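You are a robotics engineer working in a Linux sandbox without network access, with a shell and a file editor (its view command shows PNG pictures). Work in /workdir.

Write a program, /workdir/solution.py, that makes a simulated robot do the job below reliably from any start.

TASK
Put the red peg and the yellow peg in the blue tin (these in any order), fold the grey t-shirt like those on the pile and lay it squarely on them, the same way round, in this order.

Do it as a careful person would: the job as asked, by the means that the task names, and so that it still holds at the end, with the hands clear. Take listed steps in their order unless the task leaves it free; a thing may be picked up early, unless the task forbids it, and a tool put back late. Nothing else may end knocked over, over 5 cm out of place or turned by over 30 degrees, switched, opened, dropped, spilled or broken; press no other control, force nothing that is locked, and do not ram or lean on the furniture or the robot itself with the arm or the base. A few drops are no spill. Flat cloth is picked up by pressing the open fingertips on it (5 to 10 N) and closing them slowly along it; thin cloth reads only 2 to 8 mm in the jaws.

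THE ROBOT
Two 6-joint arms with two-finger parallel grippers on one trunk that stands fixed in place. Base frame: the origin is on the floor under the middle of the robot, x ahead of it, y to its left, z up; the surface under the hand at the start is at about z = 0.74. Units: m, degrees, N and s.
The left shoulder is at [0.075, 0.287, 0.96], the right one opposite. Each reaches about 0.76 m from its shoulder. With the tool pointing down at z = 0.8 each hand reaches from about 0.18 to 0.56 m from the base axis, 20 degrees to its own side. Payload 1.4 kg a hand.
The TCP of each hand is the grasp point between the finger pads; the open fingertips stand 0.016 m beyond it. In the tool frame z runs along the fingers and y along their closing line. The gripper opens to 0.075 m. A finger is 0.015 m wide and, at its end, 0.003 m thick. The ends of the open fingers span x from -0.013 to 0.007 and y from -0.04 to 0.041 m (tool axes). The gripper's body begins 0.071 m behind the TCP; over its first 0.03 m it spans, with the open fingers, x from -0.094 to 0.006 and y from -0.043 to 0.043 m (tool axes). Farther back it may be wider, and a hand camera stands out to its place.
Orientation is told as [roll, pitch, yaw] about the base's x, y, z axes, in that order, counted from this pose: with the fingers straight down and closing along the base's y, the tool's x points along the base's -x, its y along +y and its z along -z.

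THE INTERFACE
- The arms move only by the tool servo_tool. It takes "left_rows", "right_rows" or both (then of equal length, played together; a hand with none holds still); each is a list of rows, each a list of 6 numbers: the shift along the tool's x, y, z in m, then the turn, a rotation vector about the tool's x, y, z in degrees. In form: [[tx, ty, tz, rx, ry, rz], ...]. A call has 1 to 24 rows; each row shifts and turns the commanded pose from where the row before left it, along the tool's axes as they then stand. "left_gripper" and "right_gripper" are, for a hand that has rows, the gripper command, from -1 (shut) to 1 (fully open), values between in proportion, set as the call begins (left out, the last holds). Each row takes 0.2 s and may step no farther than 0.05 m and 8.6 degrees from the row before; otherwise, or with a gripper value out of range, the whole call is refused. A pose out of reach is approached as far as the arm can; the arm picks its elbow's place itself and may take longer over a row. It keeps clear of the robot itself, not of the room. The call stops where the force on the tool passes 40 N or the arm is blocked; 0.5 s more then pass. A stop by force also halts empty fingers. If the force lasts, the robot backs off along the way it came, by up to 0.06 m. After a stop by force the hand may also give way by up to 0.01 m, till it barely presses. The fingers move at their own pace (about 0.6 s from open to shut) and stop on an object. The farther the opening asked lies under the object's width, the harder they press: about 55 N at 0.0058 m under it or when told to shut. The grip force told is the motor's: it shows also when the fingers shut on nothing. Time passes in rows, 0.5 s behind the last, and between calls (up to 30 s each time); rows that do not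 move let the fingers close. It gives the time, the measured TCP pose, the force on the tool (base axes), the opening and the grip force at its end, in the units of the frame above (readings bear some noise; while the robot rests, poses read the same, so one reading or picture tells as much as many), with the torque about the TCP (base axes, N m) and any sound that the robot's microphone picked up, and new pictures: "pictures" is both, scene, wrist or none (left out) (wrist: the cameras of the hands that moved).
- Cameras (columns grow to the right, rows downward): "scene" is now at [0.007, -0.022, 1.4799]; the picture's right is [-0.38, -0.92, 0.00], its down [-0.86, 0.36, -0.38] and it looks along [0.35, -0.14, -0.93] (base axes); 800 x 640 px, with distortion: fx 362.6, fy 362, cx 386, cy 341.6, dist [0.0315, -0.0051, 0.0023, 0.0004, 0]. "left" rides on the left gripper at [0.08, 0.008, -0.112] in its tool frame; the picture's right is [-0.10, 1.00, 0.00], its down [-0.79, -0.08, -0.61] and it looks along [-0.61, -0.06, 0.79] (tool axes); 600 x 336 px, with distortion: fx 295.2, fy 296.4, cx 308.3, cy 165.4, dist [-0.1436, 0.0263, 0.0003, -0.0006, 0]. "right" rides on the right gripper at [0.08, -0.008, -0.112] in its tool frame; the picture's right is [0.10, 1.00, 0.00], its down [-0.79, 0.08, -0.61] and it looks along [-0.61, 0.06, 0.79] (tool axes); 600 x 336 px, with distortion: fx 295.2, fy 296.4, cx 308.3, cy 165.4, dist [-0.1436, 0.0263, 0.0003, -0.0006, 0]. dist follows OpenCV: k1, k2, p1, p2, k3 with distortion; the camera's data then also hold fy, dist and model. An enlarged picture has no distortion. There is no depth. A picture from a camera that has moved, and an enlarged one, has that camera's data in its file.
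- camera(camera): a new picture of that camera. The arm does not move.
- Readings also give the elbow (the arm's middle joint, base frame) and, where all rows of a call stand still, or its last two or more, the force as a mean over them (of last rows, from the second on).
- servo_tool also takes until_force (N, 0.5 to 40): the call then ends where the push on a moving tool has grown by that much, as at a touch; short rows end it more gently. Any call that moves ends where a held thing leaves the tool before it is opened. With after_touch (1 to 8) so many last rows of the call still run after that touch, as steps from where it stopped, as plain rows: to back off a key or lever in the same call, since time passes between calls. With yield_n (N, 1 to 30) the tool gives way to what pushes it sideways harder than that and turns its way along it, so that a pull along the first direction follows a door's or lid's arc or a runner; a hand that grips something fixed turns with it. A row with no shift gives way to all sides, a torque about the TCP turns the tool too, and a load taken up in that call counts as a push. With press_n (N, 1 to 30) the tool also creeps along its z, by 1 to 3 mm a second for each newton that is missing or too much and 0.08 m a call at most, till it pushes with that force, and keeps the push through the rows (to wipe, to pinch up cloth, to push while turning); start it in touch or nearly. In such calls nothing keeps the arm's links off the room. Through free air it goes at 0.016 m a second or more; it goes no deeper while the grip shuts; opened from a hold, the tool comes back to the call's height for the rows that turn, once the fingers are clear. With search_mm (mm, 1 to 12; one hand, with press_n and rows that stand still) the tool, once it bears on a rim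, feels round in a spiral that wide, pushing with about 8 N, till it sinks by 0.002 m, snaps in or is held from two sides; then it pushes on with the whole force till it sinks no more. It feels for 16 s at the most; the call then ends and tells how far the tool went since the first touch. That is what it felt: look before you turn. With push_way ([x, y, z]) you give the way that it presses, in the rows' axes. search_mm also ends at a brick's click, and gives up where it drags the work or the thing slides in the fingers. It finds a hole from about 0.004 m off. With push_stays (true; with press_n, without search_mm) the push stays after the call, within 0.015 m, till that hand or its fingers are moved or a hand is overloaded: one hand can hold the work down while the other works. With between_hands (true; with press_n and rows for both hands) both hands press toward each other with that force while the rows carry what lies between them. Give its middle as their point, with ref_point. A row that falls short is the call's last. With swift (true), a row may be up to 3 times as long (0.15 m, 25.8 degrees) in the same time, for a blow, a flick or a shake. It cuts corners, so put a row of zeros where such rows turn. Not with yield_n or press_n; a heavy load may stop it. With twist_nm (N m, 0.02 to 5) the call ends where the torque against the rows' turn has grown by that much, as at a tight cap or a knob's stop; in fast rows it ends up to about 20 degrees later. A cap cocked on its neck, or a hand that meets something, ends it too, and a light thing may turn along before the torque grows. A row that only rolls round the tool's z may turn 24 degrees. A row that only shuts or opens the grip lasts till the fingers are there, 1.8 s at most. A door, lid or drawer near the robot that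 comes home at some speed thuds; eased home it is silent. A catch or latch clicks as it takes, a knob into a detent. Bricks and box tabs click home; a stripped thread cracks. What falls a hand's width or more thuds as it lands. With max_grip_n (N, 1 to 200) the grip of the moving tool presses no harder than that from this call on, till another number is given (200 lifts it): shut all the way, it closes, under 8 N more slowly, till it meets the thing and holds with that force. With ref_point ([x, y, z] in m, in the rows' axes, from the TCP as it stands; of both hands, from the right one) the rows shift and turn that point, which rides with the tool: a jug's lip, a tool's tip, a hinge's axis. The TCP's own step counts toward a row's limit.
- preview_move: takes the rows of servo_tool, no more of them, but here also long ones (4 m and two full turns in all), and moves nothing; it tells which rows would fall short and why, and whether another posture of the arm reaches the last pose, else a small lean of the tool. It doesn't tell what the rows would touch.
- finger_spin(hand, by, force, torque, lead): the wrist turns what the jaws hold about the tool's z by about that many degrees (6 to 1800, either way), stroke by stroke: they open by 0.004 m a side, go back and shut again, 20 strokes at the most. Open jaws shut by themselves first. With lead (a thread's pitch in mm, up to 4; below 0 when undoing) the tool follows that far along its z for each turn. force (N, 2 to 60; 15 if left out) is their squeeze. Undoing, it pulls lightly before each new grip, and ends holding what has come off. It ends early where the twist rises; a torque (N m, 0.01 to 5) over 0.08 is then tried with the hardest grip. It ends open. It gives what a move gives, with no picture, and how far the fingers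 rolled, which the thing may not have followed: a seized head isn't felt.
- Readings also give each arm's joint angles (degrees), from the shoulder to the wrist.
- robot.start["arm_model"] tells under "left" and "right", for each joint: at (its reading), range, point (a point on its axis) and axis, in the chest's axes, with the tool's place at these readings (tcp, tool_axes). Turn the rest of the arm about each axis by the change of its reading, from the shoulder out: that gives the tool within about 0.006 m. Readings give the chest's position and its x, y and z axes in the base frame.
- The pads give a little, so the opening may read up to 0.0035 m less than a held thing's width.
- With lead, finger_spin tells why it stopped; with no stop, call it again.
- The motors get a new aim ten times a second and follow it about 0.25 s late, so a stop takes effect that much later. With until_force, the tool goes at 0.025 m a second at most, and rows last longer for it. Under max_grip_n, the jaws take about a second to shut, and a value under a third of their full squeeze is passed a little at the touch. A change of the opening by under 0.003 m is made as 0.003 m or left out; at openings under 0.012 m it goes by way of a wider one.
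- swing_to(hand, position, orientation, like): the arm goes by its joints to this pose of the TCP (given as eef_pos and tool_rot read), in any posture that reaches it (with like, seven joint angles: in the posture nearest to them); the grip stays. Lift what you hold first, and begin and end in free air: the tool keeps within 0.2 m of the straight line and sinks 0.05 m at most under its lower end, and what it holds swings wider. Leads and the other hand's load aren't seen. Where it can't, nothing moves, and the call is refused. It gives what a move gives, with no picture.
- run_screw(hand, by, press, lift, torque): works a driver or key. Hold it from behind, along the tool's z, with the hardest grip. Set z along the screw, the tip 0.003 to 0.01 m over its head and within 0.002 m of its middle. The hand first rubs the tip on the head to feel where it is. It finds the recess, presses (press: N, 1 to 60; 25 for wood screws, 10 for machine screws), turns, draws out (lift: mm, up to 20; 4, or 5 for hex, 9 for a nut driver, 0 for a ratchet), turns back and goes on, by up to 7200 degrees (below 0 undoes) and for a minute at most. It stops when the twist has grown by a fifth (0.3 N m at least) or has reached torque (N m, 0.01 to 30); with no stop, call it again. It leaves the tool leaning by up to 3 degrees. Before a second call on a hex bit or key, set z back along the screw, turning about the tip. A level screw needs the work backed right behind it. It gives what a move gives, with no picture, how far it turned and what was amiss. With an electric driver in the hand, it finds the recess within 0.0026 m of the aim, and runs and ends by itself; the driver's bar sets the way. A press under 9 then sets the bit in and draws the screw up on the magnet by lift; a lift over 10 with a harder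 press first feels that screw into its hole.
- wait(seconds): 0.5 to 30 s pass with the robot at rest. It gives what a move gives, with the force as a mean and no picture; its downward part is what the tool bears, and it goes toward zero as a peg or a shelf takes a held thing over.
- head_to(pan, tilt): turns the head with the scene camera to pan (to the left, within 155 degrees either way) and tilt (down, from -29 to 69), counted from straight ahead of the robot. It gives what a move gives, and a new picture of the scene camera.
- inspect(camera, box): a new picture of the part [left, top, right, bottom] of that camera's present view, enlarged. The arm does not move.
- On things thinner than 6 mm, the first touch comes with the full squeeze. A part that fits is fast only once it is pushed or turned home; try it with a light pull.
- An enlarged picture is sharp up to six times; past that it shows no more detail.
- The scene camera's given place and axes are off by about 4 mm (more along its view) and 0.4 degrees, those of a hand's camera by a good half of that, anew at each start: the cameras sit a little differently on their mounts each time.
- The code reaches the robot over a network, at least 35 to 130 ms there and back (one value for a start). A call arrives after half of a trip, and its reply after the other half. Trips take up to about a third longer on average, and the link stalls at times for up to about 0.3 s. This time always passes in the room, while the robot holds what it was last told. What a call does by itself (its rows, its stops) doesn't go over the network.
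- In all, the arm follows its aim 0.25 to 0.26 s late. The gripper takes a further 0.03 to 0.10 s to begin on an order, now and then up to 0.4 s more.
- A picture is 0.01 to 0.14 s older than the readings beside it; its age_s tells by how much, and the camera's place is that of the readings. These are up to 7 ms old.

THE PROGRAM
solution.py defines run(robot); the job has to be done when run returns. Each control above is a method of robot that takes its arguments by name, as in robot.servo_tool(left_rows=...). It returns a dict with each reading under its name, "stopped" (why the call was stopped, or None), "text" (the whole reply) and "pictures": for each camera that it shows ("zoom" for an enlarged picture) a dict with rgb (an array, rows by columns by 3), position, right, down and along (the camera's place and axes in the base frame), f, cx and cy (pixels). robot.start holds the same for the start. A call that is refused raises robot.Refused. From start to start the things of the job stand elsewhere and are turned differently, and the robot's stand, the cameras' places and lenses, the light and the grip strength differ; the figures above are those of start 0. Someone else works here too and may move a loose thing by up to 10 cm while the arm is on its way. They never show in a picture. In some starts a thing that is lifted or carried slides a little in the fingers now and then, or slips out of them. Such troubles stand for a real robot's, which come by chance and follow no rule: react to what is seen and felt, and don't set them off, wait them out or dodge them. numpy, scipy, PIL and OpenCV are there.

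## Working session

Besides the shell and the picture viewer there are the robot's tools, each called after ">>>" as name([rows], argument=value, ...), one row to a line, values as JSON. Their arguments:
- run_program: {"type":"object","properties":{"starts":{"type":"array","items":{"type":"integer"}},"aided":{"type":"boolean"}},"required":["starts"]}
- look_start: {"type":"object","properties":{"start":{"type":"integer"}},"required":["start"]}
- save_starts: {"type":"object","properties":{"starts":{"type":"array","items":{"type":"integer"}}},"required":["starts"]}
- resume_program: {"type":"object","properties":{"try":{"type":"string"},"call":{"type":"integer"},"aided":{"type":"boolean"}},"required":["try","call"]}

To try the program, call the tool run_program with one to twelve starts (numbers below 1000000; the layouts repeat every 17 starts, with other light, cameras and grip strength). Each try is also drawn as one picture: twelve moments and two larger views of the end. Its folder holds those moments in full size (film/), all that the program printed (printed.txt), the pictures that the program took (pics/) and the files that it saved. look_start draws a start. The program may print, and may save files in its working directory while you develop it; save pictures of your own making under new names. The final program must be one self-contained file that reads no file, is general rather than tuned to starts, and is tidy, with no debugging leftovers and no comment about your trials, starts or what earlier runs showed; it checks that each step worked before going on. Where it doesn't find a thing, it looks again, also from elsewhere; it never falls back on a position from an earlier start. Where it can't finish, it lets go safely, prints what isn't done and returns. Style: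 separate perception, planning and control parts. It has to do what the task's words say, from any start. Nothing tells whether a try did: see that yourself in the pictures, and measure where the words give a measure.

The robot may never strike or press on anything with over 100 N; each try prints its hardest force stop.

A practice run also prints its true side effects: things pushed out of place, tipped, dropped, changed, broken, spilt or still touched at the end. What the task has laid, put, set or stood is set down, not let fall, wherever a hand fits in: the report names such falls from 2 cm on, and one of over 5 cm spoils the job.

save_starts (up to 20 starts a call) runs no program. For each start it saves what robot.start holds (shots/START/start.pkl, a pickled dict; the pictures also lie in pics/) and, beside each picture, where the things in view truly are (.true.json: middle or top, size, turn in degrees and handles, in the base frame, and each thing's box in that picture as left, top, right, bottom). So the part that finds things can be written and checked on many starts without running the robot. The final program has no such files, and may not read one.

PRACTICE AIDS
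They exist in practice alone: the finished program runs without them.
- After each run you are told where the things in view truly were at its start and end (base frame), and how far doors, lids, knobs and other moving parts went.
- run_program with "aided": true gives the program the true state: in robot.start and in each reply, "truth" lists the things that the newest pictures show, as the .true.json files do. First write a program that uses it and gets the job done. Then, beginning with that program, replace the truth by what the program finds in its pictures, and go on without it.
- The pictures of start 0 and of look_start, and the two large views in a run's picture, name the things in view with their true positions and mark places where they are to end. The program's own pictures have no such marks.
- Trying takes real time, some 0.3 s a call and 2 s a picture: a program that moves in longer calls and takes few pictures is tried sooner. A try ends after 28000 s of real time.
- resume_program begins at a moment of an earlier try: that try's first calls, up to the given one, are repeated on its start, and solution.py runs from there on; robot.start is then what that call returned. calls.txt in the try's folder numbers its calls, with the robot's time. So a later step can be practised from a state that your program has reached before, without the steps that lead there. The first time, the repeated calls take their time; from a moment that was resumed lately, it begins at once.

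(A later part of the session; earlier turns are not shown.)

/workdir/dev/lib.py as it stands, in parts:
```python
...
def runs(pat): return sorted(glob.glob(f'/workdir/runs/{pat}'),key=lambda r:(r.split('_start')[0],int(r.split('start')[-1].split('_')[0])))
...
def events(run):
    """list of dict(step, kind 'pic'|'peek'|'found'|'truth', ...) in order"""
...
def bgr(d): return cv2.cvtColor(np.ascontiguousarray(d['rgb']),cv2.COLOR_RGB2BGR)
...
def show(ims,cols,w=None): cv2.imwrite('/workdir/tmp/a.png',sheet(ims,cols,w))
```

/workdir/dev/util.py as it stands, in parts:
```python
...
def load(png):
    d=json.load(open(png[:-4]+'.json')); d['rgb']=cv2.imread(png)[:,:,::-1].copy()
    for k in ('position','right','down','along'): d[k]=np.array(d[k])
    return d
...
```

```bash
cd /workdir && cat src/4_act.py
```

```text
# ======================================================================================
# Control
# ======================================================================================

STRAIGHT_UP = np.array([0, 0, 0.008])


class Arms:
    """Moves the hands. Poses are true ones: the readings' known error is allowed for."""

    MOST_ROWS = 24

    def __init__(self, robot):
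        self.robot, self.reply = robot, robot.start
        self.error = {hand: np.zeros(3) for hand in SIDE}

    def reading(self, hand):
        roll, pitch, yaw = self.reply[hand + "_tool_rot"]
        axes = tool_axes(yaw, -pitch, roll)
        return Pose(np.array(self.reply[hand + "_eef_pos"]) + tip_offset(axes), axes)

    def pose(self, hand):
        read = self.reading(hand)
        return read.shifted(self.error[hand] + sag(hand, read.tip))

    def poses(self):
        return {hand: self.pose(hand) for hand in SIDE}

    def opening(self, hand):
        return self.reply[hand + "_grip_width"]

    def holds(self, hand):
        return self.opening(hand) > 0.0004 and self.reply[hand + "_grasp_force"] > 4.5

    def correct(self, hand, shift):
        """Take note that the fingertips truly lie that far from where they are read."""
        read = self.reading(hand)
        self.error[hand] = shift - sag(hand, read.tip)

    def workable(self, hand, pose):
        """The pose, leant as far as it takes to stay within reach with the readings' error."""
        read = pose.shifted(-at_height(self.error[hand], 0))
        if shortfall(hand, read.tcp, read.axes, GOOD_MARGIN - 3) < 1:
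            return pose
        return Pose(pose.tip, hand_pose(hand, read.tip, *pose.angles, level=True).axes)

    def look(self, hand):
        return Picture(self.robot.camera(camera=hand)["pictures"][hand])

    def _play(self, rows, grips, **options):
        """Play the rows; tell how many were done before one fell short."""
        grips = {hand + "_gripper": float(np.clip(2 * width / FULL_OPENING - 1, -1, 1))
                 for hand, width in (grips or {}).items()}
        count = len(next(iter(rows.values())))
        for first in range(0, count, self.MOST_ROWS):
            part = {hand + "_rows": rows[hand][first:first + self.MOST_ROWS] for hand in rows}
            self.reply = self.robot.servo_tool(**part, **grips, **options)
            stopped = self.reply["stopped"]
            if stopped and "left the tool" in stopped:
                return count
            if stopped:
                raise Setback(f"a move was stopped ({stopped})")
            short = re.search(r"as far as the arm can: row (\d+)", self.reply["text"])
            if short:
                return first + int(short.group(1)) - 1
        return count

    def _rows(self, stages, step, turn):
        """The rows from where the hands have got to through the stages, and each row's stage."""
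        now = {hand: self.reading(hand) for hand in stages[0]}
        rows, stage_of_row = {hand: [] for hand in now}, []
        for index, stage in enumerate(stages):
            goals = {hand: goal.shifted(-self.error[hand] - sag(hand, goal.tip))
                     for hand, goal in stage.items()}
            count = int(np.ceil(max(max(np.linalg.norm(goal.tcp - now[hand].tcp) / step,
                                        np.linalg.norm(now[hand].turn_to(goal)) / turn, 1)
                                    for hand, goal in goals.items())))
            for hand, goal in goals.items():
                poses = [now[hand].towards(goal, share) for share in np.linspace(0, 1, count + 1)]
                rows[hand] += [np.r_[(b.tcp - a.tcp) @ a.axes, a.turn_to(b)].tolist()
                               for a, b in zip(poses, poses[1:])]
            stage_of_row += [index] * count
            now = goals
        return rows, stage_of_row

    def follow(self, paths, step=0.025, turn=7.0, grips=None, rest=0, must_arrive=True, **options):
        """Move the hands through their poses together; a pose that they can't reach is left out."""
        stages = [dict(zip(paths, goals)) for goals in zip(*paths.values())]
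        while stages:
            rows, stage_of_row = self._rows(stages, step, turn)
            done = self._play({hand: rows[hand] + [[0] * 6] * rest for hand in rows}, grips, **options)
            stages = stages[stage_of_row[done] + 1:] if done < len(stage_of_row) else []
        for hand, path in paths.items():
            if must_arrive and np.linalg.norm(self.pose(hand).tip - path[-1].tip) > 0.04:
                raise Setback(f"the {hand} hand did not get where it was sent")

    def go(self, goals, **options):
        self.follow({hand: [goal] for hand, goal in goals.items()}, **options)

    def settle(self, goals):
        """Take out what the soft joints have left of the way to the goals."""
        if any(np.linalg.norm(self.pose(hand).tip - goal.tip) > 0.003 for hand, goal in goals.items()):
            self.go(goals)

    def stay(self, hands, rows=1, grips=None, **options):
        self._play({hand: [[0] * 6] * rows for hand in hands}, grips, **options)

    def travel(self, goals, height=TRAVEL_HEIGHT, step=0.04, grips=None):
        paths = {hand: route(hand, self.pose(hand), goal, height) for hand, goal in goals.items()}
        self.follow(paths, step=step, turn=8.0, grips=grips)

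    def park(self):
        self.error = {hand: np.zeros(3) for hand in SIDE}
        away = {hand: pose for hand, pose in PARKED.items()
                if np.linalg.norm(self.pose(hand).tip - pose.tip) > 0.03}
        if not away:
            return
        try:
            self.travel(away)
        except Setback:
            for hand, pose in away.items():
                self.go({hand: self.pose(hand).shifted([0.02, 0, 0.04])}, must_arrive=False)
                self.travel({hand: pose})

    def pressing(self, hand, force):
        """The options of a call that keeps the hand pressed down."""
        return {"press_n": force, "push_way": (-self.reading(hand).axes[2]).tolist()}

    def touch_down(self, hand, pose, force):
        """Bring the fingertips down on what lies at the pose, till they sink no more."""
        self.go({hand: pose.raised(0.004)}, rest=3, **self.pressing(hand, force))
        for _ in range(4):
            before = self.pose(hand).tip[2]
            self.stay([hand], 2, **self.pressing(hand, force))
            if before - self.pose(hand).tip[2] < 0.003:
                return
        raise Setback(f"the {hand} hand found nothing to press on")

    def pinch(self, hand, pose, opening, ground=TABLE):
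        """Press the open fingertips on cloth and close them along it; tell whether they hold."""
        pose = self.workable(hand, pose)
        self.go({hand: pose.raised(0.016)}, grips={hand: opening}, rest=1)
        for _ in range(2):
            if distance(self.pose(hand).tip, pose.tip) > 0.004:
                self.go({hand: pose.raised(0.014)}, rest=1)
        self.touch_down(hand, pose, 7)
        self.error[hand][2] += ground + 0.003 - self.pose(hand).tip[2]
        for width in (0.03, 0.012):
            if width < opening - 0.015:
                self.stay([hand], grips={hand: width}, **self.pressing(hand, 7))
        self.stay([hand], grips={hand: 0})
        return self.holds(hand)

    def carry(self, paths, step=0.02):
        """Take the held cloth along the paths."""
        paths = {hand: [self.workable(hand, pose) for pose in path] for hand, path in paths.items()}
        self.follow(paths, step=step, grips={hand: 0 for hand in paths}, must_arrive=False)
        for hand in paths:
            if not self.holds(hand):
                raise Slip(f"the shirt slipped out of the {hand} hand")
        self.settle({hand: path[-1] for hand, path in paths.items()})

    def rise(self, shifts):
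        """Shift the hands a little, each its own way, and lift them clear."""
        paths = {}
        for hand, shift in shifts.items():
            out = self.pose(hand).shifted(shift)
            paths[hand] = [within_reach(hand, out),
                           self.workable(hand, hand_pose(hand, out.raised(0.06).tip, *out.angles))]
        self.follow(paths, must_arrive=False)

    def let_go(self, aways, opening=0.024):
        """Open the hands and draw them out of the cloth."""
        self.stay(aways, grips={hand: opening for hand in aways})
        self.rise(aways)

    def push_along(self, paths, opening, force=6, step=0.015):
        """Press the open fingertips on folded cloth and take it along the paths over the table."""
        self.travel({hand: path[0].raised(0.025) for hand, path in paths.items()},
                    grips={hand: opening for hand in paths})
        for hand, path in paths.items():
            self.touch_down(hand, path[0], force)
        offsets = {hand: self.pose(hand).tip - path[0].tip for hand, path in paths.items()}
        self.follow({hand: [pose.shifted(offsets[hand]) for pose in path[1:]] for hand, path in paths.items()},
                    step=step, turn=6.0, must_arrive=False, press_n=force)
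        self.rise({hand: STRAIGHT_UP for hand in paths})
```

```bash
cd /workdir && cat src/5_job.py
```

```text
# ======================================================================================
# The job
# ======================================================================================

class Job:
    """The steps of the job. Each looks before it acts and checks what came of it."""

    PEG_HAND = "left"

    def __init__(self, robot):
        self.arms, self.eyes, self.refusal = Arms(robot), Eyes(robot), robot.Refused
        self.tin = None         # the inside of the tin
        self.shirt = None       # the frame at the shirt's hem, while its sides are folded
        self.folds = {}         # how wide each side that is folded in is, at hem and shoulder
        self.bundle = None      # the shirt's rectangle after that, with u towards the collar
        self.last_seen = None   # that rectangle before it was last moved
        self.pile = None

    def survey(self, name, finder, place=None, radius=0.35):
        self.arms.park()
        return self.eyes.find(name, finder, place, radius)

    # ------------------------------------------------------------------------ pegs

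    def locate_tin(self):
        rough = self.tin or self.survey("blue tin", find_tin)
        self.tin = self.survey("blue tin", find_tin, rough.origin, 0.22)

    def peg_is_stowed(self, colour):
        self.locate_tin()
        return peg_is_in_tin(self.eyes.close_up(self.tin.origin, 0.15), colour, self.tin)

    def stow_peg(self, colour, lane):
        if not self.peg_is_stowed(colour):
            self.set_peg_down(colour, self.pick_peg(colour), lane)
            if not self.peg_is_stowed(colour):
                raise Setback("it did not land inside the tin")

    def locate_peg(self, colour):
        """The peg and the height at which it lies: on the table, or with an end on the tin's rim."""
        name = colour + " peg"
        peg = self.survey(name, lambda picture: find_peg(picture, colour), (self.tin.origin + [0.2, 0.1]) / 2)
        if signed_distance(self.tin.polygon, peg.origin)[0] > 0.025:
            return peg, TABLE
        ground = TIN_RIM - 0.012
        return self.survey(name, lambda picture: find_peg(picture, colour, ground), self.tin.origin, 0.15), ground

    def pick_peg(self, colour):
        hand, arms = self.PEG_HAND, self.arms
        peg, ground = self.locate_peg(colour)
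        grasp = plan_peg_grasp(hand, peg, ground, self.tin)
        for _ in range(3):
            arms.travel({hand: grasp.raised(0.045)}, height=ground + 0.07, grips={hand: 0.04})
            peg = find_peg(arms.look(hand), colour, ground)
            if peg is None:
                raise Setback("it is not under the hand")
            aimed, grasp = grasp, plan_peg_grasp(hand, peg, ground, self.tin, grasp.angles[0])
            if distance(grasp.tip, aimed.tip) < 0.025 and np.linalg.norm(aimed.turn_to(grasp)) < 25:
                break
        arms.go({hand: grasp.raised(0.02)}, rest=1)
        if ground == TABLE:
            arms.touch_down(hand, grasp, 3)
            if arms.pose(hand).tip[2] > TABLE + 0.02:
                raise Setback("a finger came down on something")
            arms.error[hand][2] += TABLE - arms.pose(hand).tip[2]
            grasp = arms.pose(hand).raised(0.004)
        arms.go({hand: grasp})
        arms.stay([hand], grips={hand: 0})
        if arms.opening(hand) < 0.005:
            raise Setback("the fingers missed it")
        return HeldPeg.taken(peg, ground, arms.pose(hand))

    def set_peg_down(self, colour, held, lane):
        hand, arms = self.PEG_HAND, self.arms
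        tin = self.tin
        for _ in range(3):
            lookout = plan_tin_lookout(hand, tin, plan_peg_release(hand, tin, held, lane))
            arms.travel({hand: lookout}, height=lookout.tip[2], step=0.03)
            picture, read = arms.look(hand), arms.reading(hand)
            if arms.opening(hand) < 0.005:
                raise Setback("it slipped out of the fingers")
            slid = peg_in_hand(picture, colour, read.tcp + read.axes @ held.middle, read.axes @ held.axes[0])
            held = held.slid(slid or 0)
            seen = tin_from_hand(picture, read.tip, tin)
            if seen is None:
                raise Setback("the tin is not ahead of the hand")
            tin, moved = seen, distance(seen.origin, tin.origin) > 0.035
            if not moved:
                break
        arms.error[hand][:2] = 0
        release = plan_peg_release(hand, tin, held, lane)
        lowest = (release.tcp + held.corners @ release.axes.T)[:, 2].min()
        above = release.raised(max(0, TIN_RIM + 0.012 - min(lowest, release.tip[2])))
        arms.go({hand: above})
        arms.go({hand: release}, step=0.012)
        arms.settle({hand: release})
        arms.stay([hand], grips={hand: arms.opening(hand) + 0.012})
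        arms.go({hand: within_reach(hand, above.shifted(-0.01 * release.axes[:, 2]))})
        arms.travel({hand: lookout.raised(0.06)})

    # ------------------------------------------------------------------------ cloth

    def take_hold(self, pinches, opening, outline, radius):
        """Pinch the cloth at these poses, after setting each hand right by what its camera shows."""
        arms = self.arms
        for hand, pose in pinches.items():
            arms.travel({hand: plan_lookout(hand, pose)}, grips={hand: opening})
            error = hand_error(arms.look(hand), arms.reading(hand).tip, outline, radius)
            if error is not None:
                arms.correct(hand, error)
            inward = at_height(direction(heading(outline.middle - pose.tip[:2])), 0)
            if not any(arms.pinch(hand, again, opening) for again in pinch_attempts(pose, inward)):
                raise Setback(f"the {hand} hand got no hold of the shirt")

    def carry_or_lay_back(self, paths, outward, came_by=None, step=0.02):
        """Carry cloth with both hands; if one loses it, the other lays it out flat again."""
        arms = self.arms
        try:
            arms.carry(paths, step)
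        except Slip:
            for hand in filter(arms.holds, SIDE):
                way = came_by[hand] + paths[hand] if came_by else [arms.pose(hand)]
                arms.let_go({OTHER[hand]: STRAIGHT_UP})
                arms.carry({hand: plan_laying_back(hand, way, arms.pose(hand), outward)})
            raise

    def draw_in(self, hands, inward, excess_in, place, radius):
        """Draw a laid flap over till its fold is in line; excess_in tells from a picture how far it isn't."""
        for _ in range(2):
            excess = self.eyes.glance(excess_in, place, radius)
            if excess is None or max(excess) < 0.004:
                return
            self.arms.carry(plan_drawing_in(self.arms.poses(), inward, dict(zip(hands, excess))))

    def fold_side(self, side, outline, place, widths):
        """Drag the shirt to place by a side, and fold that in till it is that wide at hem and shoulder."""
        arms, outward = self.arms, SIDE[side] * place.axes[1]
        middle = place.to_base([SHIRT_LENGTH / 2, 0])
        pinches = plan_side_pinches(self.shirt, side)
        self.take_hold(pinches, SIDE_OPENING, outline, 0.4)
        spots, drag = pinched_spots(self.shirt, side, pinches), plan_side_drag(self.shirt, place, side, pinches)
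        self.shirt = place
        self.carry_or_lay_back(drag, outward)
        seen = self.eyes.glance(lambda picture: find_lifted_shirt(picture, place, side, self.folds), middle, 0.38)
        if seen is not None:
            self.shirt, spots = seen, dragged_spots(seen, side, spots, arms.poses())
        over = plan_side_fold(self.shirt, side, spots, widths)
        self.carry_or_lay_back(over, outward, {hand: path[-1:] for hand, path in drag.items()})

        def excess_in(picture):
            held = find_held_fold(picture, self.shirt, side, {**self.folds, side: widths})
            return None if held is None else held - widths

        self.draw_in(SIDE_HOLDS[side], -outward, excess_in, middle, 0.38)
        arms.let_go({side: at_height(-0.03 * outward, 0.003), OTHER[side]: at_height(-0.015 * outward, 0.006)})

    def fold_left_side(self):
        rough, _ = self.survey("flat shirt", find_flat_shirt)
        self.shirt, outline = self.survey("flat shirt", find_flat_shirt,
                                          rough.to_base([SHIRT_LENGTH / 2, 0]), 0.4)
        self.fold_side("left", outline, plan_work_place(self.shirt, self.tin), np.full(2, HALF_WIDTH))

    def fold_right_side(self):
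        self.shirt, outline, left = self.survey(
            "half-folded shirt", lambda picture: find_half_folded_shirt(picture, self.shirt),
            self.shirt.to_base([SHIRT_LENGTH / 2, -0.05]), 0.38)
        self.folds["left"] = left
        place = plan_straightening(self.shirt)
        self.bundle = Box(place.to_base([NECK / 2, 0]), place.yaw, np.array([NECK, 2 * HALF_WIDTH]))
        self.fold_side("right", outline, place, plan_right_widths(left))

    def locate_bundle(self, z=TABLE + 3 * LAYER):
        before = self.last_seen or self.bundle
        self.bundle, outline = self.survey(
            "folded shirt", lambda picture: find_bundle(picture, before, self.bundle, z),
            self.bundle.origin, self.bundle.size[0] / 2 + 0.16)
        self.last_seen = self.bundle
        return outline

    def pull_nearer(self):
        """Slide the strip towards the robot till the hands reach its shoulders; give its outline."""
        for _ in range(3):
            outline = self.locate_bundle(TABLE + 2 * LAYER)
            stroke = plan_pull_nearer(self.bundle, outline)
            if stroke is None:
                return outline
            self.arms.push_along(stroke, FULL_OPENING, force=6, step=0.009)
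        raise Setback("the shoulders did not come within reach")

    def fold_shoulders_over(self):
        outline = self.pull_nearer()
        fold = ShoulderFold(self.bundle, outline)
        self.take_hold(fold.pinches, SHOULDER_OPENING, outline, 0.25)
        lift, expected = fold.lift(), fold.hem_when_lifted()
        self.carry_or_lay_back(lift, fold.lane.axes[0], {hand: [pose] for hand, pose in fold.pinches.items()}, 0.025)
        hem = self.eyes.glance(lambda picture: find_hem(picture, expected), expected.to_base([0.05, 0]), 0.2) or expected
        PEEK(self, "hanging", expected.to_base([0.42, 0]), 0.33, {})
        self.carry_or_lay_back(fold.over(hem), fold.lane.axes[0], lift, 0.025)
        folded = Box(hem.to_base([fold.LENGTH / 2, 0]), hem.yaw + 180, FOLDED_SIZE)

        def excess_in(picture):
            ends = find_far_fold(picture, hem)
            return None if ends is None else ends - fold.LENGTH

        self.draw_in(SIDE, -hem.axes[0], excess_in, folded.origin, 0.25)
        PEEK(self, "laid", folded.origin, 0.28, dict(hem=hem, strip=self.bundle, collar=fold.collar))
        self.bundle = folded
        self.arms.let_go({hand: at_height(-0.04 * hem.axes[0], 0.003) for hand in SIDE})

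    def turn_round(self):
        """Turn the bundle on the table, with both hands pressed on it, till it lies like the pile."""
        self.locate_pile()
        for _ in range(4):
            self.locate_bundle()
            bundle = self.bundle
            turn = wrap(self.pile.yaw - bundle.yaw)
            if abs(turn) < 15:
                return
            goal = Box(np.array([0.43, -0.06]), bundle.yaw + turn / np.ceil(abs(turn) / 110), bundle.size)
            self.arms.push_along(plan_turning_stroke(bundle, goal), 0.04)
            self.bundle = goal
        raise Setback("the folded shirt did not turn round")

    def locate_pile(self):
        def finder(picture):
            return find_pile(picture, self.bundle.origin)
        rough = self.pile or self.survey("pile", finder, self.bundle.origin - [0, 0.25], 0.5)[0]
        self.pile, outline = self.survey("pile", finder, rough.origin, 0.28)
        return outline

    def bring_beside_pile(self):
        """Slide the bundle to where its diagonal is in line with the pile's."""
        self.locate_pile()
        goal = Box(self.pile.to_base(FOLDED_SIZE + 0.012), self.pile.yaw, self.bundle.size)
        for _ in range(3):
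            self.locate_bundle()
            if distance(self.bundle.origin, goal.origin) < 0.03:
                return
            self.arms.push_along(plan_slide("right", self.bundle, goal), 0.04, force=7, step=0.009)
            self.bundle = goal
        raise Setback("the folded shirt did not get there")

    def draw_onto_pile(self):
        """Draw the bundle onto the pile along their common diagonal, by its near corner."""
        hand, pile = "right", self.pile
        outline = self.locate_bundle()
        bundle = self.bundle
        outward = direction(heading(bundle.corner((-1, -1)) - bundle.origin))
        pinch = edge_pinch(hand, outline.extreme(outward), outward, 10)
        self.take_hold({hand: pinch}, CORNER_OPENING, outline, 0.2)
        path, pull = plan_drawing_on(hand, bundle, outline, pile, pinch)
        self.bundle = Box(pile.origin, pile.yaw, bundle.size)
        self.arms.carry({hand: path[:2]}, step=0.015)
        PEEK(self, "drag1", pile.to_base([0.12, 0.1]), 0.33, dict(pile=pile, bundle=bundle))
        self.arms.carry({hand: path[2:3]}, step=0.015)
        PEEK(self, "drag2", pile.to_base([0.06, 0.05]), 0.3, dict(pile=pile, bundle=bundle))
        self.arms.carry({hand: path[3:]}, step=0.015)
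        PEEK(self, "onpile", pile.origin, 0.28, dict(pile=pile, bundle=bundle))
        self.arms.let_go({hand: at_height(0.017 * pull, 0.008)}, opening=0.028)

    # ------------------------------------------------------------------------ all of it

    def make_safe(self):
        """Set down what the hands hold, let go of it and park."""
        arms = self.arms
        for hand in SIDE:
            with suppress(Setback, self.refusal):
                pose = arms.pose(hand)
                if arms.holds(hand) and arms.opening(hand) < 0.024:
                    arms.go({hand: pose.raised(min(0, TABLE + 0.02 - pose.tip[2]))}, until_force=15)
            with suppress(Setback, self.refusal):
                if arms.opening(hand) < 0.03 or pose.tip[2] < TRAVEL_HEIGHT:
                    arms.let_go({hand: STRAIGHT_UP}, opening=0.04)
        with suppress(Setback, self.refusal):
            arms.park()

    def attempt(self, name, step):
        """Do a step, beginning it afresh after a setback; tell whether it got done."""
        for _ in range(4):
            try:
                step()
                return True
            except (Setback, self.refusal) as setback:
                print(f"While trying to {name}: {setback}.")
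                self.make_safe()
        return False

    def steps(self):
        return (("put the red peg in the tin", lambda: self.stow_peg("red", 1)),
                ("put the yellow peg in the tin", lambda: self.stow_peg("yellow", -1)),
                ("fold the shirt's left side in", self.fold_left_side),
                ("fold its right side in", self.fold_right_side),
                ("fold its shoulders over", self.fold_shoulders_over),
                ("turn it round", self.turn_round),
                ("bring it beside the pile", self.bring_beside_pile),
                ("lay it on the pile", self.draw_onto_pile))


def run(robot):
    job = Job(robot)
    steps = job.steps()
    for index, (name, step) in enumerate(steps):
        if not job.attempt(name, step):
            print(f"Not done: {'; '.join(name for name, _ in steps[index:])}.")
            return
    job.arms.park()
```

```bash
cd /workdir && cat dev/hook.py && cat dev/lib.py && cat dev/score.py && grep -n -i "while\|stopped\|STEP" runs/045_start2/log.txt | cut -c1-260 | tail -30
```

```text
# ---------------------------------------------------------------- DEV HOOK
import pickle, traceback, time as _time
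np.set_printoptions(precision=4, suppress=True, linewidth=220)
_LOG = open("log.txt", "w")
_print=print
def log(*a): _print(*a, file=_LOG, flush=True)
def short(v):
    if isinstance(v, Box): return f"Box({v.origin},{v.yaw:.1f},{v.size})"
    if isinstance(v, Frame): return f"Frame({v.origin},{v.yaw:.1f})"
    if isinstance(v, Outline): return f"Outline(area {v.area:.4f})"
    if isinstance(v, Pose): return f"Pose({v.tip},{np.round(v.angles)})"
    if isinstance(v, tuple): return "(" + ", ".join(map(short, v)) + ")"
    return str(v)
def traced(name):
    f = globals()[name]
    def g(*a, **k):
        r = f(*a, **k); log(f"   > {name}: {short(r)}"); return r
    globals()[name] = g
for _n in TRACE.split(): traced(_n)
def print(*a): _print(*a); log("PRINT",*a)
_follow=Arms.follow
def follow(self,paths,*a,**k):
    try: return _follow(self,paths,*a,**k)
    finally: log("      d",*[f"{h[0]}{np.round(1000*(self.pose(h).tip-p[-1].tip))}" for h,p in paths.items()])
Arms.follow=follow
_rf=robust_fit
def robust_fit(m,g,sp,sc):
    r=_rf(m,g,sp,sc)
    if len(r)==6 and sc[0]==50: log("   > fit",np.round(r[:3]*1000),np.round(r[3:],1),len(m(r)),np.mean(np.abs(m(r))<4).round(2))
    return r
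class Proxy:
    def __init__(s, r): s.r = r; s.start = r.start; s.Refused = r.Refused; s.n = 0; s.truth = None; s.pics = []
    def __getattr__(s, name):
        def call(**k):
            r = getattr(s.r, name)(**k); s.n += 1
            o = f"{s.n:3d} {r.get('clock', 0):6.1f} {name[:5]}"
            if name == "servo_tool":
                for h in SIDE:
                    if h + "_rows" in k:
                        a = tool_axes(r[h + "_tool_rot"][2], -r[h + "_tool_rot"][1], r[h + "_tool_rot"][0])
                        p = Pose(np.array(r[h + "_eef_pos"]) + tip_offset(a), a)
                        o += f" {h[0]}{len(k[h + '_rows'])} {np.round(p.tip, 3)} {np.round(p.angles)} F{np.round(r[h + '_ft_force'])} w{r[h + '_grip_width'] * 1000:.1f} g{r[h + '_grasp_force']:.0f}"
                if "press_n" in k: o += " P"
            for c in r.get("pictures", {}): o += " pic:" + c
            log(o, r.get("stopped") or "")
            for l in r["text"].split("\n"):
                if l and not l.startswith(("left_", "right_", "clock", "chest", "head", "left joints", "right joints", "stops so", "stopped in")) and name == "servo_tool": log("      !", l[:250])
            if r.get("truth") and ("scene" in r["pictures"] or "zoom" in r["pictures"]):
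                t = [(t["name"], t.get("own_corners"), t.get("neck"), t.get("top_z"), t.get("corners"), t.get("centre")) if t["name"] == "grey t-shirt" else (t["name"], t.get("centre", t.get("top")), t["yaw"], t.get("tilt")) for t in r["truth"] if t["name"] in WATCH]
                if t != s.truth and t: log("      T", *t)
                s.truth = t
            return r
        return call
def run(robot):
    robot = Proxy(robot); job = Job(robot)
    SETUP(job)
    for i, (name, step) in enumerate(job.steps()):
        if i not in STEPS: continue
        log(f"== {i} {name}; after call {robot.n}; tin={short(job.tin)} shirt={short(job.shirt)} bundle={short(job.bundle)} pile={short(job.pile)}")
        try:
            if not job.attempt(name,step): print("GAVE UP",name); break
        except Exception:
            log(traceback.format_exc()); print("CRASH", traceback.format_exc()[-600:]); break
    log(f"== end; after call {robot.n}; tin={short(job.tin)} shirt={short(job.shirt)} bundle={short(job.bundle)} pile={short(job.pile)}")
    try: job.make_safe() if any(job.arms.opening(h)<0.02 for h in SIDE) else job.arms.park(); FINISH(job)
    except Exception as e: print('END',e)
import sys,re,glob; sys.path.insert(0,'/workdir/dev')
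from util import *
for _f in sorted(glob.glob('/workdir/src/[1-3]_*.py')): exec(open(_f).read())
np.set_printoptions(precision=3,suppress=True,linewidth=220)
def runs(pat): return sorted(glob.glob(f'/workdir/runs/{pat}'),key=lambda r:(r.split('_start')[0],int(r.split('start')[-1].split('_')[0])))
def name(run): return run.split('start')[-1]
def events(run):
    """list of dict(step, kind 'pic'|'peek'|'found'|'truth', ...) in order"""
    files={c:sorted(glob.glob(f'{run}/pics/*_{c}.png')) for c in ('zoom','scene','left','right')}
    for c in ('scene','left','right'): files[c]=[f for f in files[c] if '/000_' not in f]
    tips={}; k={c:0 for c in files}; step=None; out=[]; last=None
    for l in open(run+'/log.txt'):
        if l.startswith('=='): step=l.split()[1].strip(';')
        for h,v in re.findall(r' ([lr])\d+ \[([^\]]*)\]',l if 'servo' in l else ''): tips[{'l':'left','r':'right'}[h]]=np.array(v.split(),float)
        m=re.search(r'pic:(\w+)',l)
        if m and k[m[1]]<len(files[m[1]]):
            last=dict(step=step,cam=m[1],file=files[m[1]][k[m[1]]],found=[],tips=dict(tips),peek=None,truth=last and last['truth']); k[m[1]]+=1; out.append(last)
        elif l.startswith('PEEK'): last['peek']=eval(l[5:])
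        elif l.startswith('   >') and last: last['found'].append(l[5:].strip())
        elif l.startswith('      T') and last: last['truth']=eval('['+l[8:].replace(') (','),(')+']')
    return out
def fr(t): return Frame(np.array(t[:2]),t[2])
def bgr(d): return cv2.cvtColor(np.ascontiguousarray(d['rgb']),cv2.COLOR_RGB2BGR)
def dots(a,p,pts,z,col,r=1):
    for q in p.project(at_height(pts,z)): cv2.circle(a,tuple(map(int,q)),r,col,-1)
def poly(a,p,pts,z,col): cv2.polylines(a,[np.int32(p.project(at_height(pts,z)))],True,col,1)
def label(a,t): cv2.putText(a,t,(8,24),0,0.7,(0,255,255),2); return a
def show(ims,cols,w=None): cv2.imwrite('/workdir/tmp/a.png',sheet(ims,cols,w))
import sys,re,glob,numpy as np
np.set_printoptions(precision=0,suppress=True,linewidth=220)
for run in sorted(glob.glob(f'/workdir/runs/{sys.argv[1]}'),key=lambda r:int(r.split('start')[-1])):
    T=[l for l in open(run+'/log.txt') if l.startswith('      T')]
    def parse(l): return eval('['+l[8:].replace(') (','),(')+']')
    if not T: continue
    last=parse(T[-1]); sh=[t for t in last if t[0]=='grey t-shirt']; top=[t for t in last if t[0]!='grey t-shirt' and t[1][2]>0.76]
    firsts=[t for l in T for t in parse(l) if t[0]!='grey t-shirt' and t[1][2]>0.76]
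    if not sh or not top: print(run.split('start')[-1],'-'); continue
    sh,top=sh[0],top[0]; a=np.radians(top[2]+90); R=np.array([[np.cos(a),np.sin(a)],[-np.sin(a),np.cos(a)]])
    f=lambda p:(np.array(p)[...,:2]-top[1][:2])@R.T*1000
    C=f(sh[4]); O=f(sh[1])
    C=np.array([C[np.argmax(C@s)] for s in ((1,1),(1,-1),(-1,-1),(-1,1))])
    print(run.split('start')[-1].rjust(4),'moved',(np.array(top[1])-firsts[0][1])[:2]*1000,'c',f(sh[5]),'neck',f(sh[2]),round(sh[2][2]*1000),'top',round(sh[3]*1000),'FL FR NR NL',*C,'own',*O)
329:179  306.2 servo r4 [ 0.796 -0.339  0.808] [ 31.  65. -10.] F[-28.   4.   8.] w39.9 g0 stopped in row 1 (right hand): the force on the tool passed its limit at 40 N (the readings are from after the stop); the commanded pose is now the measured one
331:PRINT While trying to bring it beside the pile: a move was stopped (stopped in row 1 (right hand): the force on the tool passed its limit at 40 N (the readings are from after the stop); the commanded pose is now the measured one).
349:PRINT While trying to bring it beside the pile: the folded shirt was not found.
361:PRINT While trying to bring it beside the pile: the folded shirt was not found.
373:PRINT While trying to bring it beside the pile: the folded shirt was not found.
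```

```bash
cd /workdir && sed -n 262,375p runs/045_start2/log.txt | cut -c1-250 | grep -v "^      d"; ls runs/045_start2 runs/045_start2/pics | tail -30
```

```text
143    0.0 inspe pic:zoom 
PEEK {'name': 'laid', 'call': 143, 'hem': (0.267, -0.0689, -4.5), 'strip': (0.3758, -0.0654, -4.37), 'collar': [0.036, 0.0136], 'pose': {'left': (0.2795, -0.0064, 0.7598, -95.6, 26.3, 20.1), 'right': (0.2675, -0.1468, 0.7606, 86.4, 26.0, -19.6)}, 'w'
144  233.6 servo l1 [ 0.28  -0.014  0.758] [-96.  27.  21.] F[0. 0. 8.] w23.4 g0 r1 [ 0.278 -0.143  0.755] [ 86.  26. -19.] F[ 1. -1.  2.] w23.8 g0 
145  235.4 servo l5 [ 0.236 -0.007  0.816] [-109.   28.   12.] F[-1. -0. -2.] w23.8 g0 r5 [ 0.237 -0.142  0.817] [84. 17. -3.] F[-1. -1. -0.] w23.8 g0 
== 5 turn it round; after call 145; tin=Box([0.7591 0.1252],-13.6,[0.104 0.094]) shirt=Frame([ 0.2765 -0.047 ],-4.9) bundle=Box([ 0.3826 -0.078 ],175.5,[0.244 0.215]) pile=None
146  240.8 servo l24 [0.273 0.41  0.98 ] [13. 11.  1.] F[-1. -0. -1.] w23.8 g0 r24 [ 0.103 -0.57   0.963] [-79.  11.  -1.] F[-1.  1. -2.] w23.8 g0 
147  241.7 servo l2 [0.26  0.421 0.985] [18. 10.  0.] F[ 0.  1. -1.] w23.8 g0 r2 [ 0.077 -0.575  0.968] [-86.  10.  -1.] F[-0.  1. -1.] w23.8 g0 
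148    0.0 inspe pic:zoom 
      T ('grey t-shirt', [[0.25, -0.095, 0.759], [0.245, -0.027, 0.754], [0.434, -0.003, 0.749], [0.438, -0.203, 0.742]], [0.276, -0.062, 0.749], 0.774, [[0.248, 0.04, 0.742], [0.245, -0.172, 0.748], [0.476, -0.187, 0.761], [0.492, 0.015, 0.756]], [0
   > find_pile: (Box([ 0.4158 -0.5081],-4.9,[0.244 0.215]), Outline(area 0.0462))
149    0.0 inspe pic:zoom 
   > find_pile: (Box([ 0.4107 -0.5079],-5.2,[0.244 0.215]), Outline(area 0.0465))
150    0.0 inspe pic:zoom 
   > find_bundle: (Box([ 0.3735 -0.0815],174.3,[0.2562 0.2126]), Outline(area 0.0548))
151  248.1 servo l24 [0.31 0.02 0.86] [8. 6. 0.] F[-2.  2.  0.] w39.5 g0 r24 [ 0.453 -0.197  0.86 ] [56. 10.  0.] F[-3. -0. -0.] w39.9 g0 
152  249.2 servo l3 [0.295 0.002 0.783] [8. 5. 1.] F[-0. -0.  1.] w39.5 g0 r3 [ 0.448 -0.166  0.785] [63.  9.  1.] F[0. 0. 1.] w39.9 g0 
153  250.6 servo l4 [ 0.299 -0.005  0.75 ] [ 8.  6. -0.] F[-1.  1.  8.] w39.5 g0 P 
154  251.5 servo l2 [ 0.299 -0.004  0.75 ] [ 8.  6. -0.] F[-2.  2.  8.] w39.5 g0 P 
155  253.1 servo r5 [ 0.447 -0.161  0.75 ] [64. 10.  0.] F[-1. -1.  6.] w39.9 g0 P 
156  254.0 servo r2 [ 0.447 -0.161  0.749] [64. 10.  0.] F[-0. -1.  6.] w39.9 g0 P 
157  258.0 servo l17 [0.518 0.012 0.752] [-80.  11.   5.] F[-4.  1.  3.] w39.9 g1 r17 [ 0.361 -0.138  0.75 ] [-24.  13.   2.] F[ 3. -3. 12.] w39.5 g0 P 
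158  259.5 servo l4 [0.519 0.015 0.812] [-81.  14.   5.] F[ 5. -3. -1.] w39.5 g0 r4 [ 0.353 -0.14   0.812] [-25.  11.   1.] F[ 0.  0. -1.] w39.9 g0 
159  264.4 servo l22 [0.257 0.424 0.985] [18. 10. -0.] F[1. 1. 0.] w39.5 g0 r22 [ 0.069 -0.572  0.967] [-89.  10.  -1.] F[-0. -0.  0.] w39.9 g0 
160    0.0 inspe pic:zoom 
      T ('grey t-shirt', [[0.4, 0.057, 0.76], [0.47, 0.074, 0.754], [0.527, -0.107, 0.749], [0.331, -0.15, 0.741]], [0.441, 0.037, 0.748], 0.774, [[0.536, 0.082, 0.743], [0.325, 0.049, 0.749], [0.355, -0.183, 0.744], [0.555, -0.162, 0.755]], [0.44, -
   > find_bundle: (Box([ 0.4468 -0.0585],96.2,[0.2472 0.2179]), Outline(area 0.0543))
161  270.3 servo l24 [0.374 0.034 0.863] [18.  9. -1.] F[-3.  2. -0.] w39.5 g0 r24 [ 0.526 -0.159  0.867] [64. 11. -1.] F[-4. -1.  0.] w39.9 g0 
162  271.4 servo l3 [0.361 0.017 0.784] [18.  8.  1.] F[ 0. -1.  1.] w39.5 g0 r3 [ 0.518 -0.122  0.794] [70.  9.  1.] F[ 0. -1.  1.] w39.9 g0 
163  272.8 servo l4 [0.368 0.009 0.75 ] [17. 10. -1.] F[-0.  1.  4.] w39.5 g0 P 
164  273.7 servo l2 [0.368 0.009 0.749] [17. 10. -1.] F[1. 1. 7.] w39.5 g0 P 
165  275.3 servo r5 [ 0.528 -0.129  0.751] [70. 10.  0.] F[-3. -1.  3.] w39.9 g0 P 
166  276.2 servo r2 [ 0.528 -0.129  0.749] [70. 10.  0.] F[-2. -1.  6.] w39.9 g1 P 
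167  280.8 servo l20 [0.525 0.008 0.75 ] [-82.  14.   5.] F[ 2. -1. 10.] w39.5 g0 r20 [ 0.365 -0.125  0.749] [-31.  14.   4.] F[ 4. -3. 14.] w39.5 g0 P 
168  282.2 servo l4 [0.525 0.007 0.811] [-84.  15.   9.] F[ 5. -2. -0.] w39.5 g0 r4 [ 0.353 -0.127  0.807] [-31.  11.   1.] F[ 0.  1. -2.] w39.9 g0 
169  287.3 servo l23 [0.249 0.419 0.991] [20. 11.  1.] F[2. 1. 2.] w39.5 g0 r23 [ 0.068 -0.574  0.973] [-88.  10.  -2.] F[ 0. -0. -1.] w39.9 g0 
170    0.0 inspe pic:zoom 
      T ('grey t-shirt', [[0.559, -0.011, 0.76], [0.578, -0.078, 0.754], [0.397, -0.14, 0.749], [0.349, 0.052, 0.741]], [0.539, -0.051, 0.747], 0.772, [[0.553, 0.064, 0.75], [0.335, 0.05, 0.751], [0.336, -0.164, 0.746], [0.587, -0.144, 0.742]], [0.42
   > find_bundle: (Box([ 0.4543 -0.0525],4.3,[0.2461 0.216 ]), Outline(area 0.0531))
== 6 bring it beside the pile; after call 170; tin=Box([0.7591 0.1252],-13.6,[0.104 0.094]) shirt=Frame([ 0.2765 -0.047 ],-4.9) bundle=Box([ 0.4543 -0.0525],4.3,[0.2461 0.216 ]) pile=Box([ 0.4107 -0.5079],-5.2,[0.244 0.215])
171    0.0 inspe pic:zoom 
   > find_pile: (Box([ 0.4112 -0.5081],-5.3,[0.244 0.215]), Outline(area 0.0465))
172    0.0 inspe pic:zoom 
   > find_bundle: (Box([ 0.4542 -0.0525],4.3,[0.2463 0.216 ]), Outline(area 0.0531))
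173  293.0 servo r24 [ 0.493 -0.087  0.821] [27. 51.  0.] F[-1.  1.  0.] w39.9 g0 
174  293.8 servo r1 [ 0.494 -0.088  0.786] [27. 51.  0.] F[-0. -0.  1.] w39.9 g0 
175  295.3 servo r5 [ 0.515 -0.087  0.761] [28. 55.  0.] F[-4. -1.  6.] w39.9 g0 P 
176  296.3 servo r2 [ 0.518 -0.086  0.761] [28. 56. -0.] F[-1. -0.  7.] w39.9 g0 P 
177  301.7 servo r24 [ 0.662 -0.245  0.762] [22. 52. -0.] F[-4.  1.  3.] w39.9 g0 P 
178  305.5 servo r16 [ 0.79  -0.344  0.806] [27. 62. -8.] F[-13.   1.  25.] w39.5 g0 P 
      ! right hand out of reach, approached as far as the arm can: row 16 (row 16: the arm is stretched; short by 0.001 m and 0.0 degrees)
179  306.2 servo r4 [ 0.796 -0.339  0.808] [ 31.  65. -10.] F[-28.   4.   8.] w39.9 g0 stopped in row 1 (right hand): the force on the tool passed its limit at 40 N (the readings are from after the stop); the commanded pose is now the measured one
PRINT While trying to bring it beside the pile: a move was stopped (stopped in row 1 (right hand): the force on the tool passed its limit at 40 N (the readings are from after the stop); the commanded pose is now the measured one).
180  306.9 servo r1 [ 0.791 -0.341  0.805] [28. 63. -7.] F[-0.  0. -1.] w39.9 g0 
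181  308.3 servo r4 [ 0.788 -0.34   0.877] [ 31.  69. -14.] F[ 6. -1.  0.] w39.9 g0 
182  313.6 servo r24 [ 0.142 -0.568  0.943] [-69.  21.  -1.] F[-1.  2. -2.] w39.9 g0 
183  315.2 servo r5 [ 0.068 -0.565  0.958] [-88.  10.   1.] F[-0.  2. -1.] w39.9 g0 
184    0.0 inspe pic:zoom 
      T ('grey t-shirt', [[0.822, -0.245, 0.76], [0.838, -0.313, 0.753], [0.655, -0.366, 0.749], [0.616, -0.17, 0.741]], [0.802, -0.284, 0.748], 0.771, [[0.819, -0.17, 0.749], [0.583, -0.193, 0.746], [0.593, -0.388, 0.749], [0.844, -0.379, 0.742]], [
   > find_pile: (Box([ 0.4109 -0.5079],-5.2,[0.244 0.215]), Outline(area 0.0464))
185    0.0 inspe pic:zoom 
   > find_bundle: None
186    0.0 camer pic:scene 
   > find_bundle: None
187  316.7 head_ pic:scene 
   > find_bundle: None
188  318.2 head_ pic:scene 
   > find_bundle: None
PRINT While trying to bring it beside the pile: the folded shirt was not found.
189  319.5 head_ pic:scene 
190    0.0 inspe pic:zoom 
   > find_pile: (Box([ 0.411  -0.5078],-5.3,[0.244 0.215]), Outline(area 0.0465))
191    0.0 inspe pic:zoom 
   > find_bundle: None
192    0.0 camer pic:scene 
   > find_bundle: None
193  321.1 head_ pic:scene 
   > find_bundle: None
194  322.6 head_ pic:scene 
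   > find_bundle: None
PRINT While trying to bring it beside the pile: the folded shirt was not found.
195  323.9 head_ pic:scene 
196    0.0 inspe pic:zoom 
   > find_pile: (Box([ 0.4108 -0.5078],-5.1,[0.244 0.215]), Outline(area 0.0464))
197    0.0 inspe pic:zoom 
   > find_bundle: None
198    0.0 camer pic:scene 
   > find_bundle: None
199  325.5 head_ pic:scene 
   > find_bundle: None
200  327.0 head_ pic:scene 
   > find_bundle: None
PRINT While trying to bring it beside the pile: the folded shirt was not found.
PRINT GAVE UP bring it beside the pile
== end; after call 200; tin=Box([0.7591 0.1252],-13.6,[0.104 0.094]) shirt=Frame([ 0.2765 -0.047 ],-4.9) bundle=Box([ 0.4542 -0.0525],4.3,[0.2463 0.216 ]) pile=Box([ 0.4108 -0.5078],-5.1,[0.244 0.215])
221_scene.json
221_scene.png
222_scene.json
222_scene.png
223_zoom.json
223_zoom.png
224_zoom.json
224_zoom.png
225_scene.json
225_scene.png
226_scene.json
226_scene.png
227_scene.json
227_scene.png
228_scene.json
228_scene.png
229_zoom.json
229_zoom.png
230_zoom.json
230_zoom.png
231_scene.json
231_scene.png
232_scene.json
232_scene.png
233_scene.json
233_scene.png
234_scene.json
234_scene.png
235_zoom.json
235_zoom.png
```

```bash
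cd /workdir && python - <<'E'
exec(open('/workdir/dev/lib.py').read())
r=runs('045_start2')[0]; ev=events(r)
ims=[bgr(load(e['file'])) for e in ev if e['step']=='6'][1:5]
show(ims,2,600)
E
```

```text
(no output)
```

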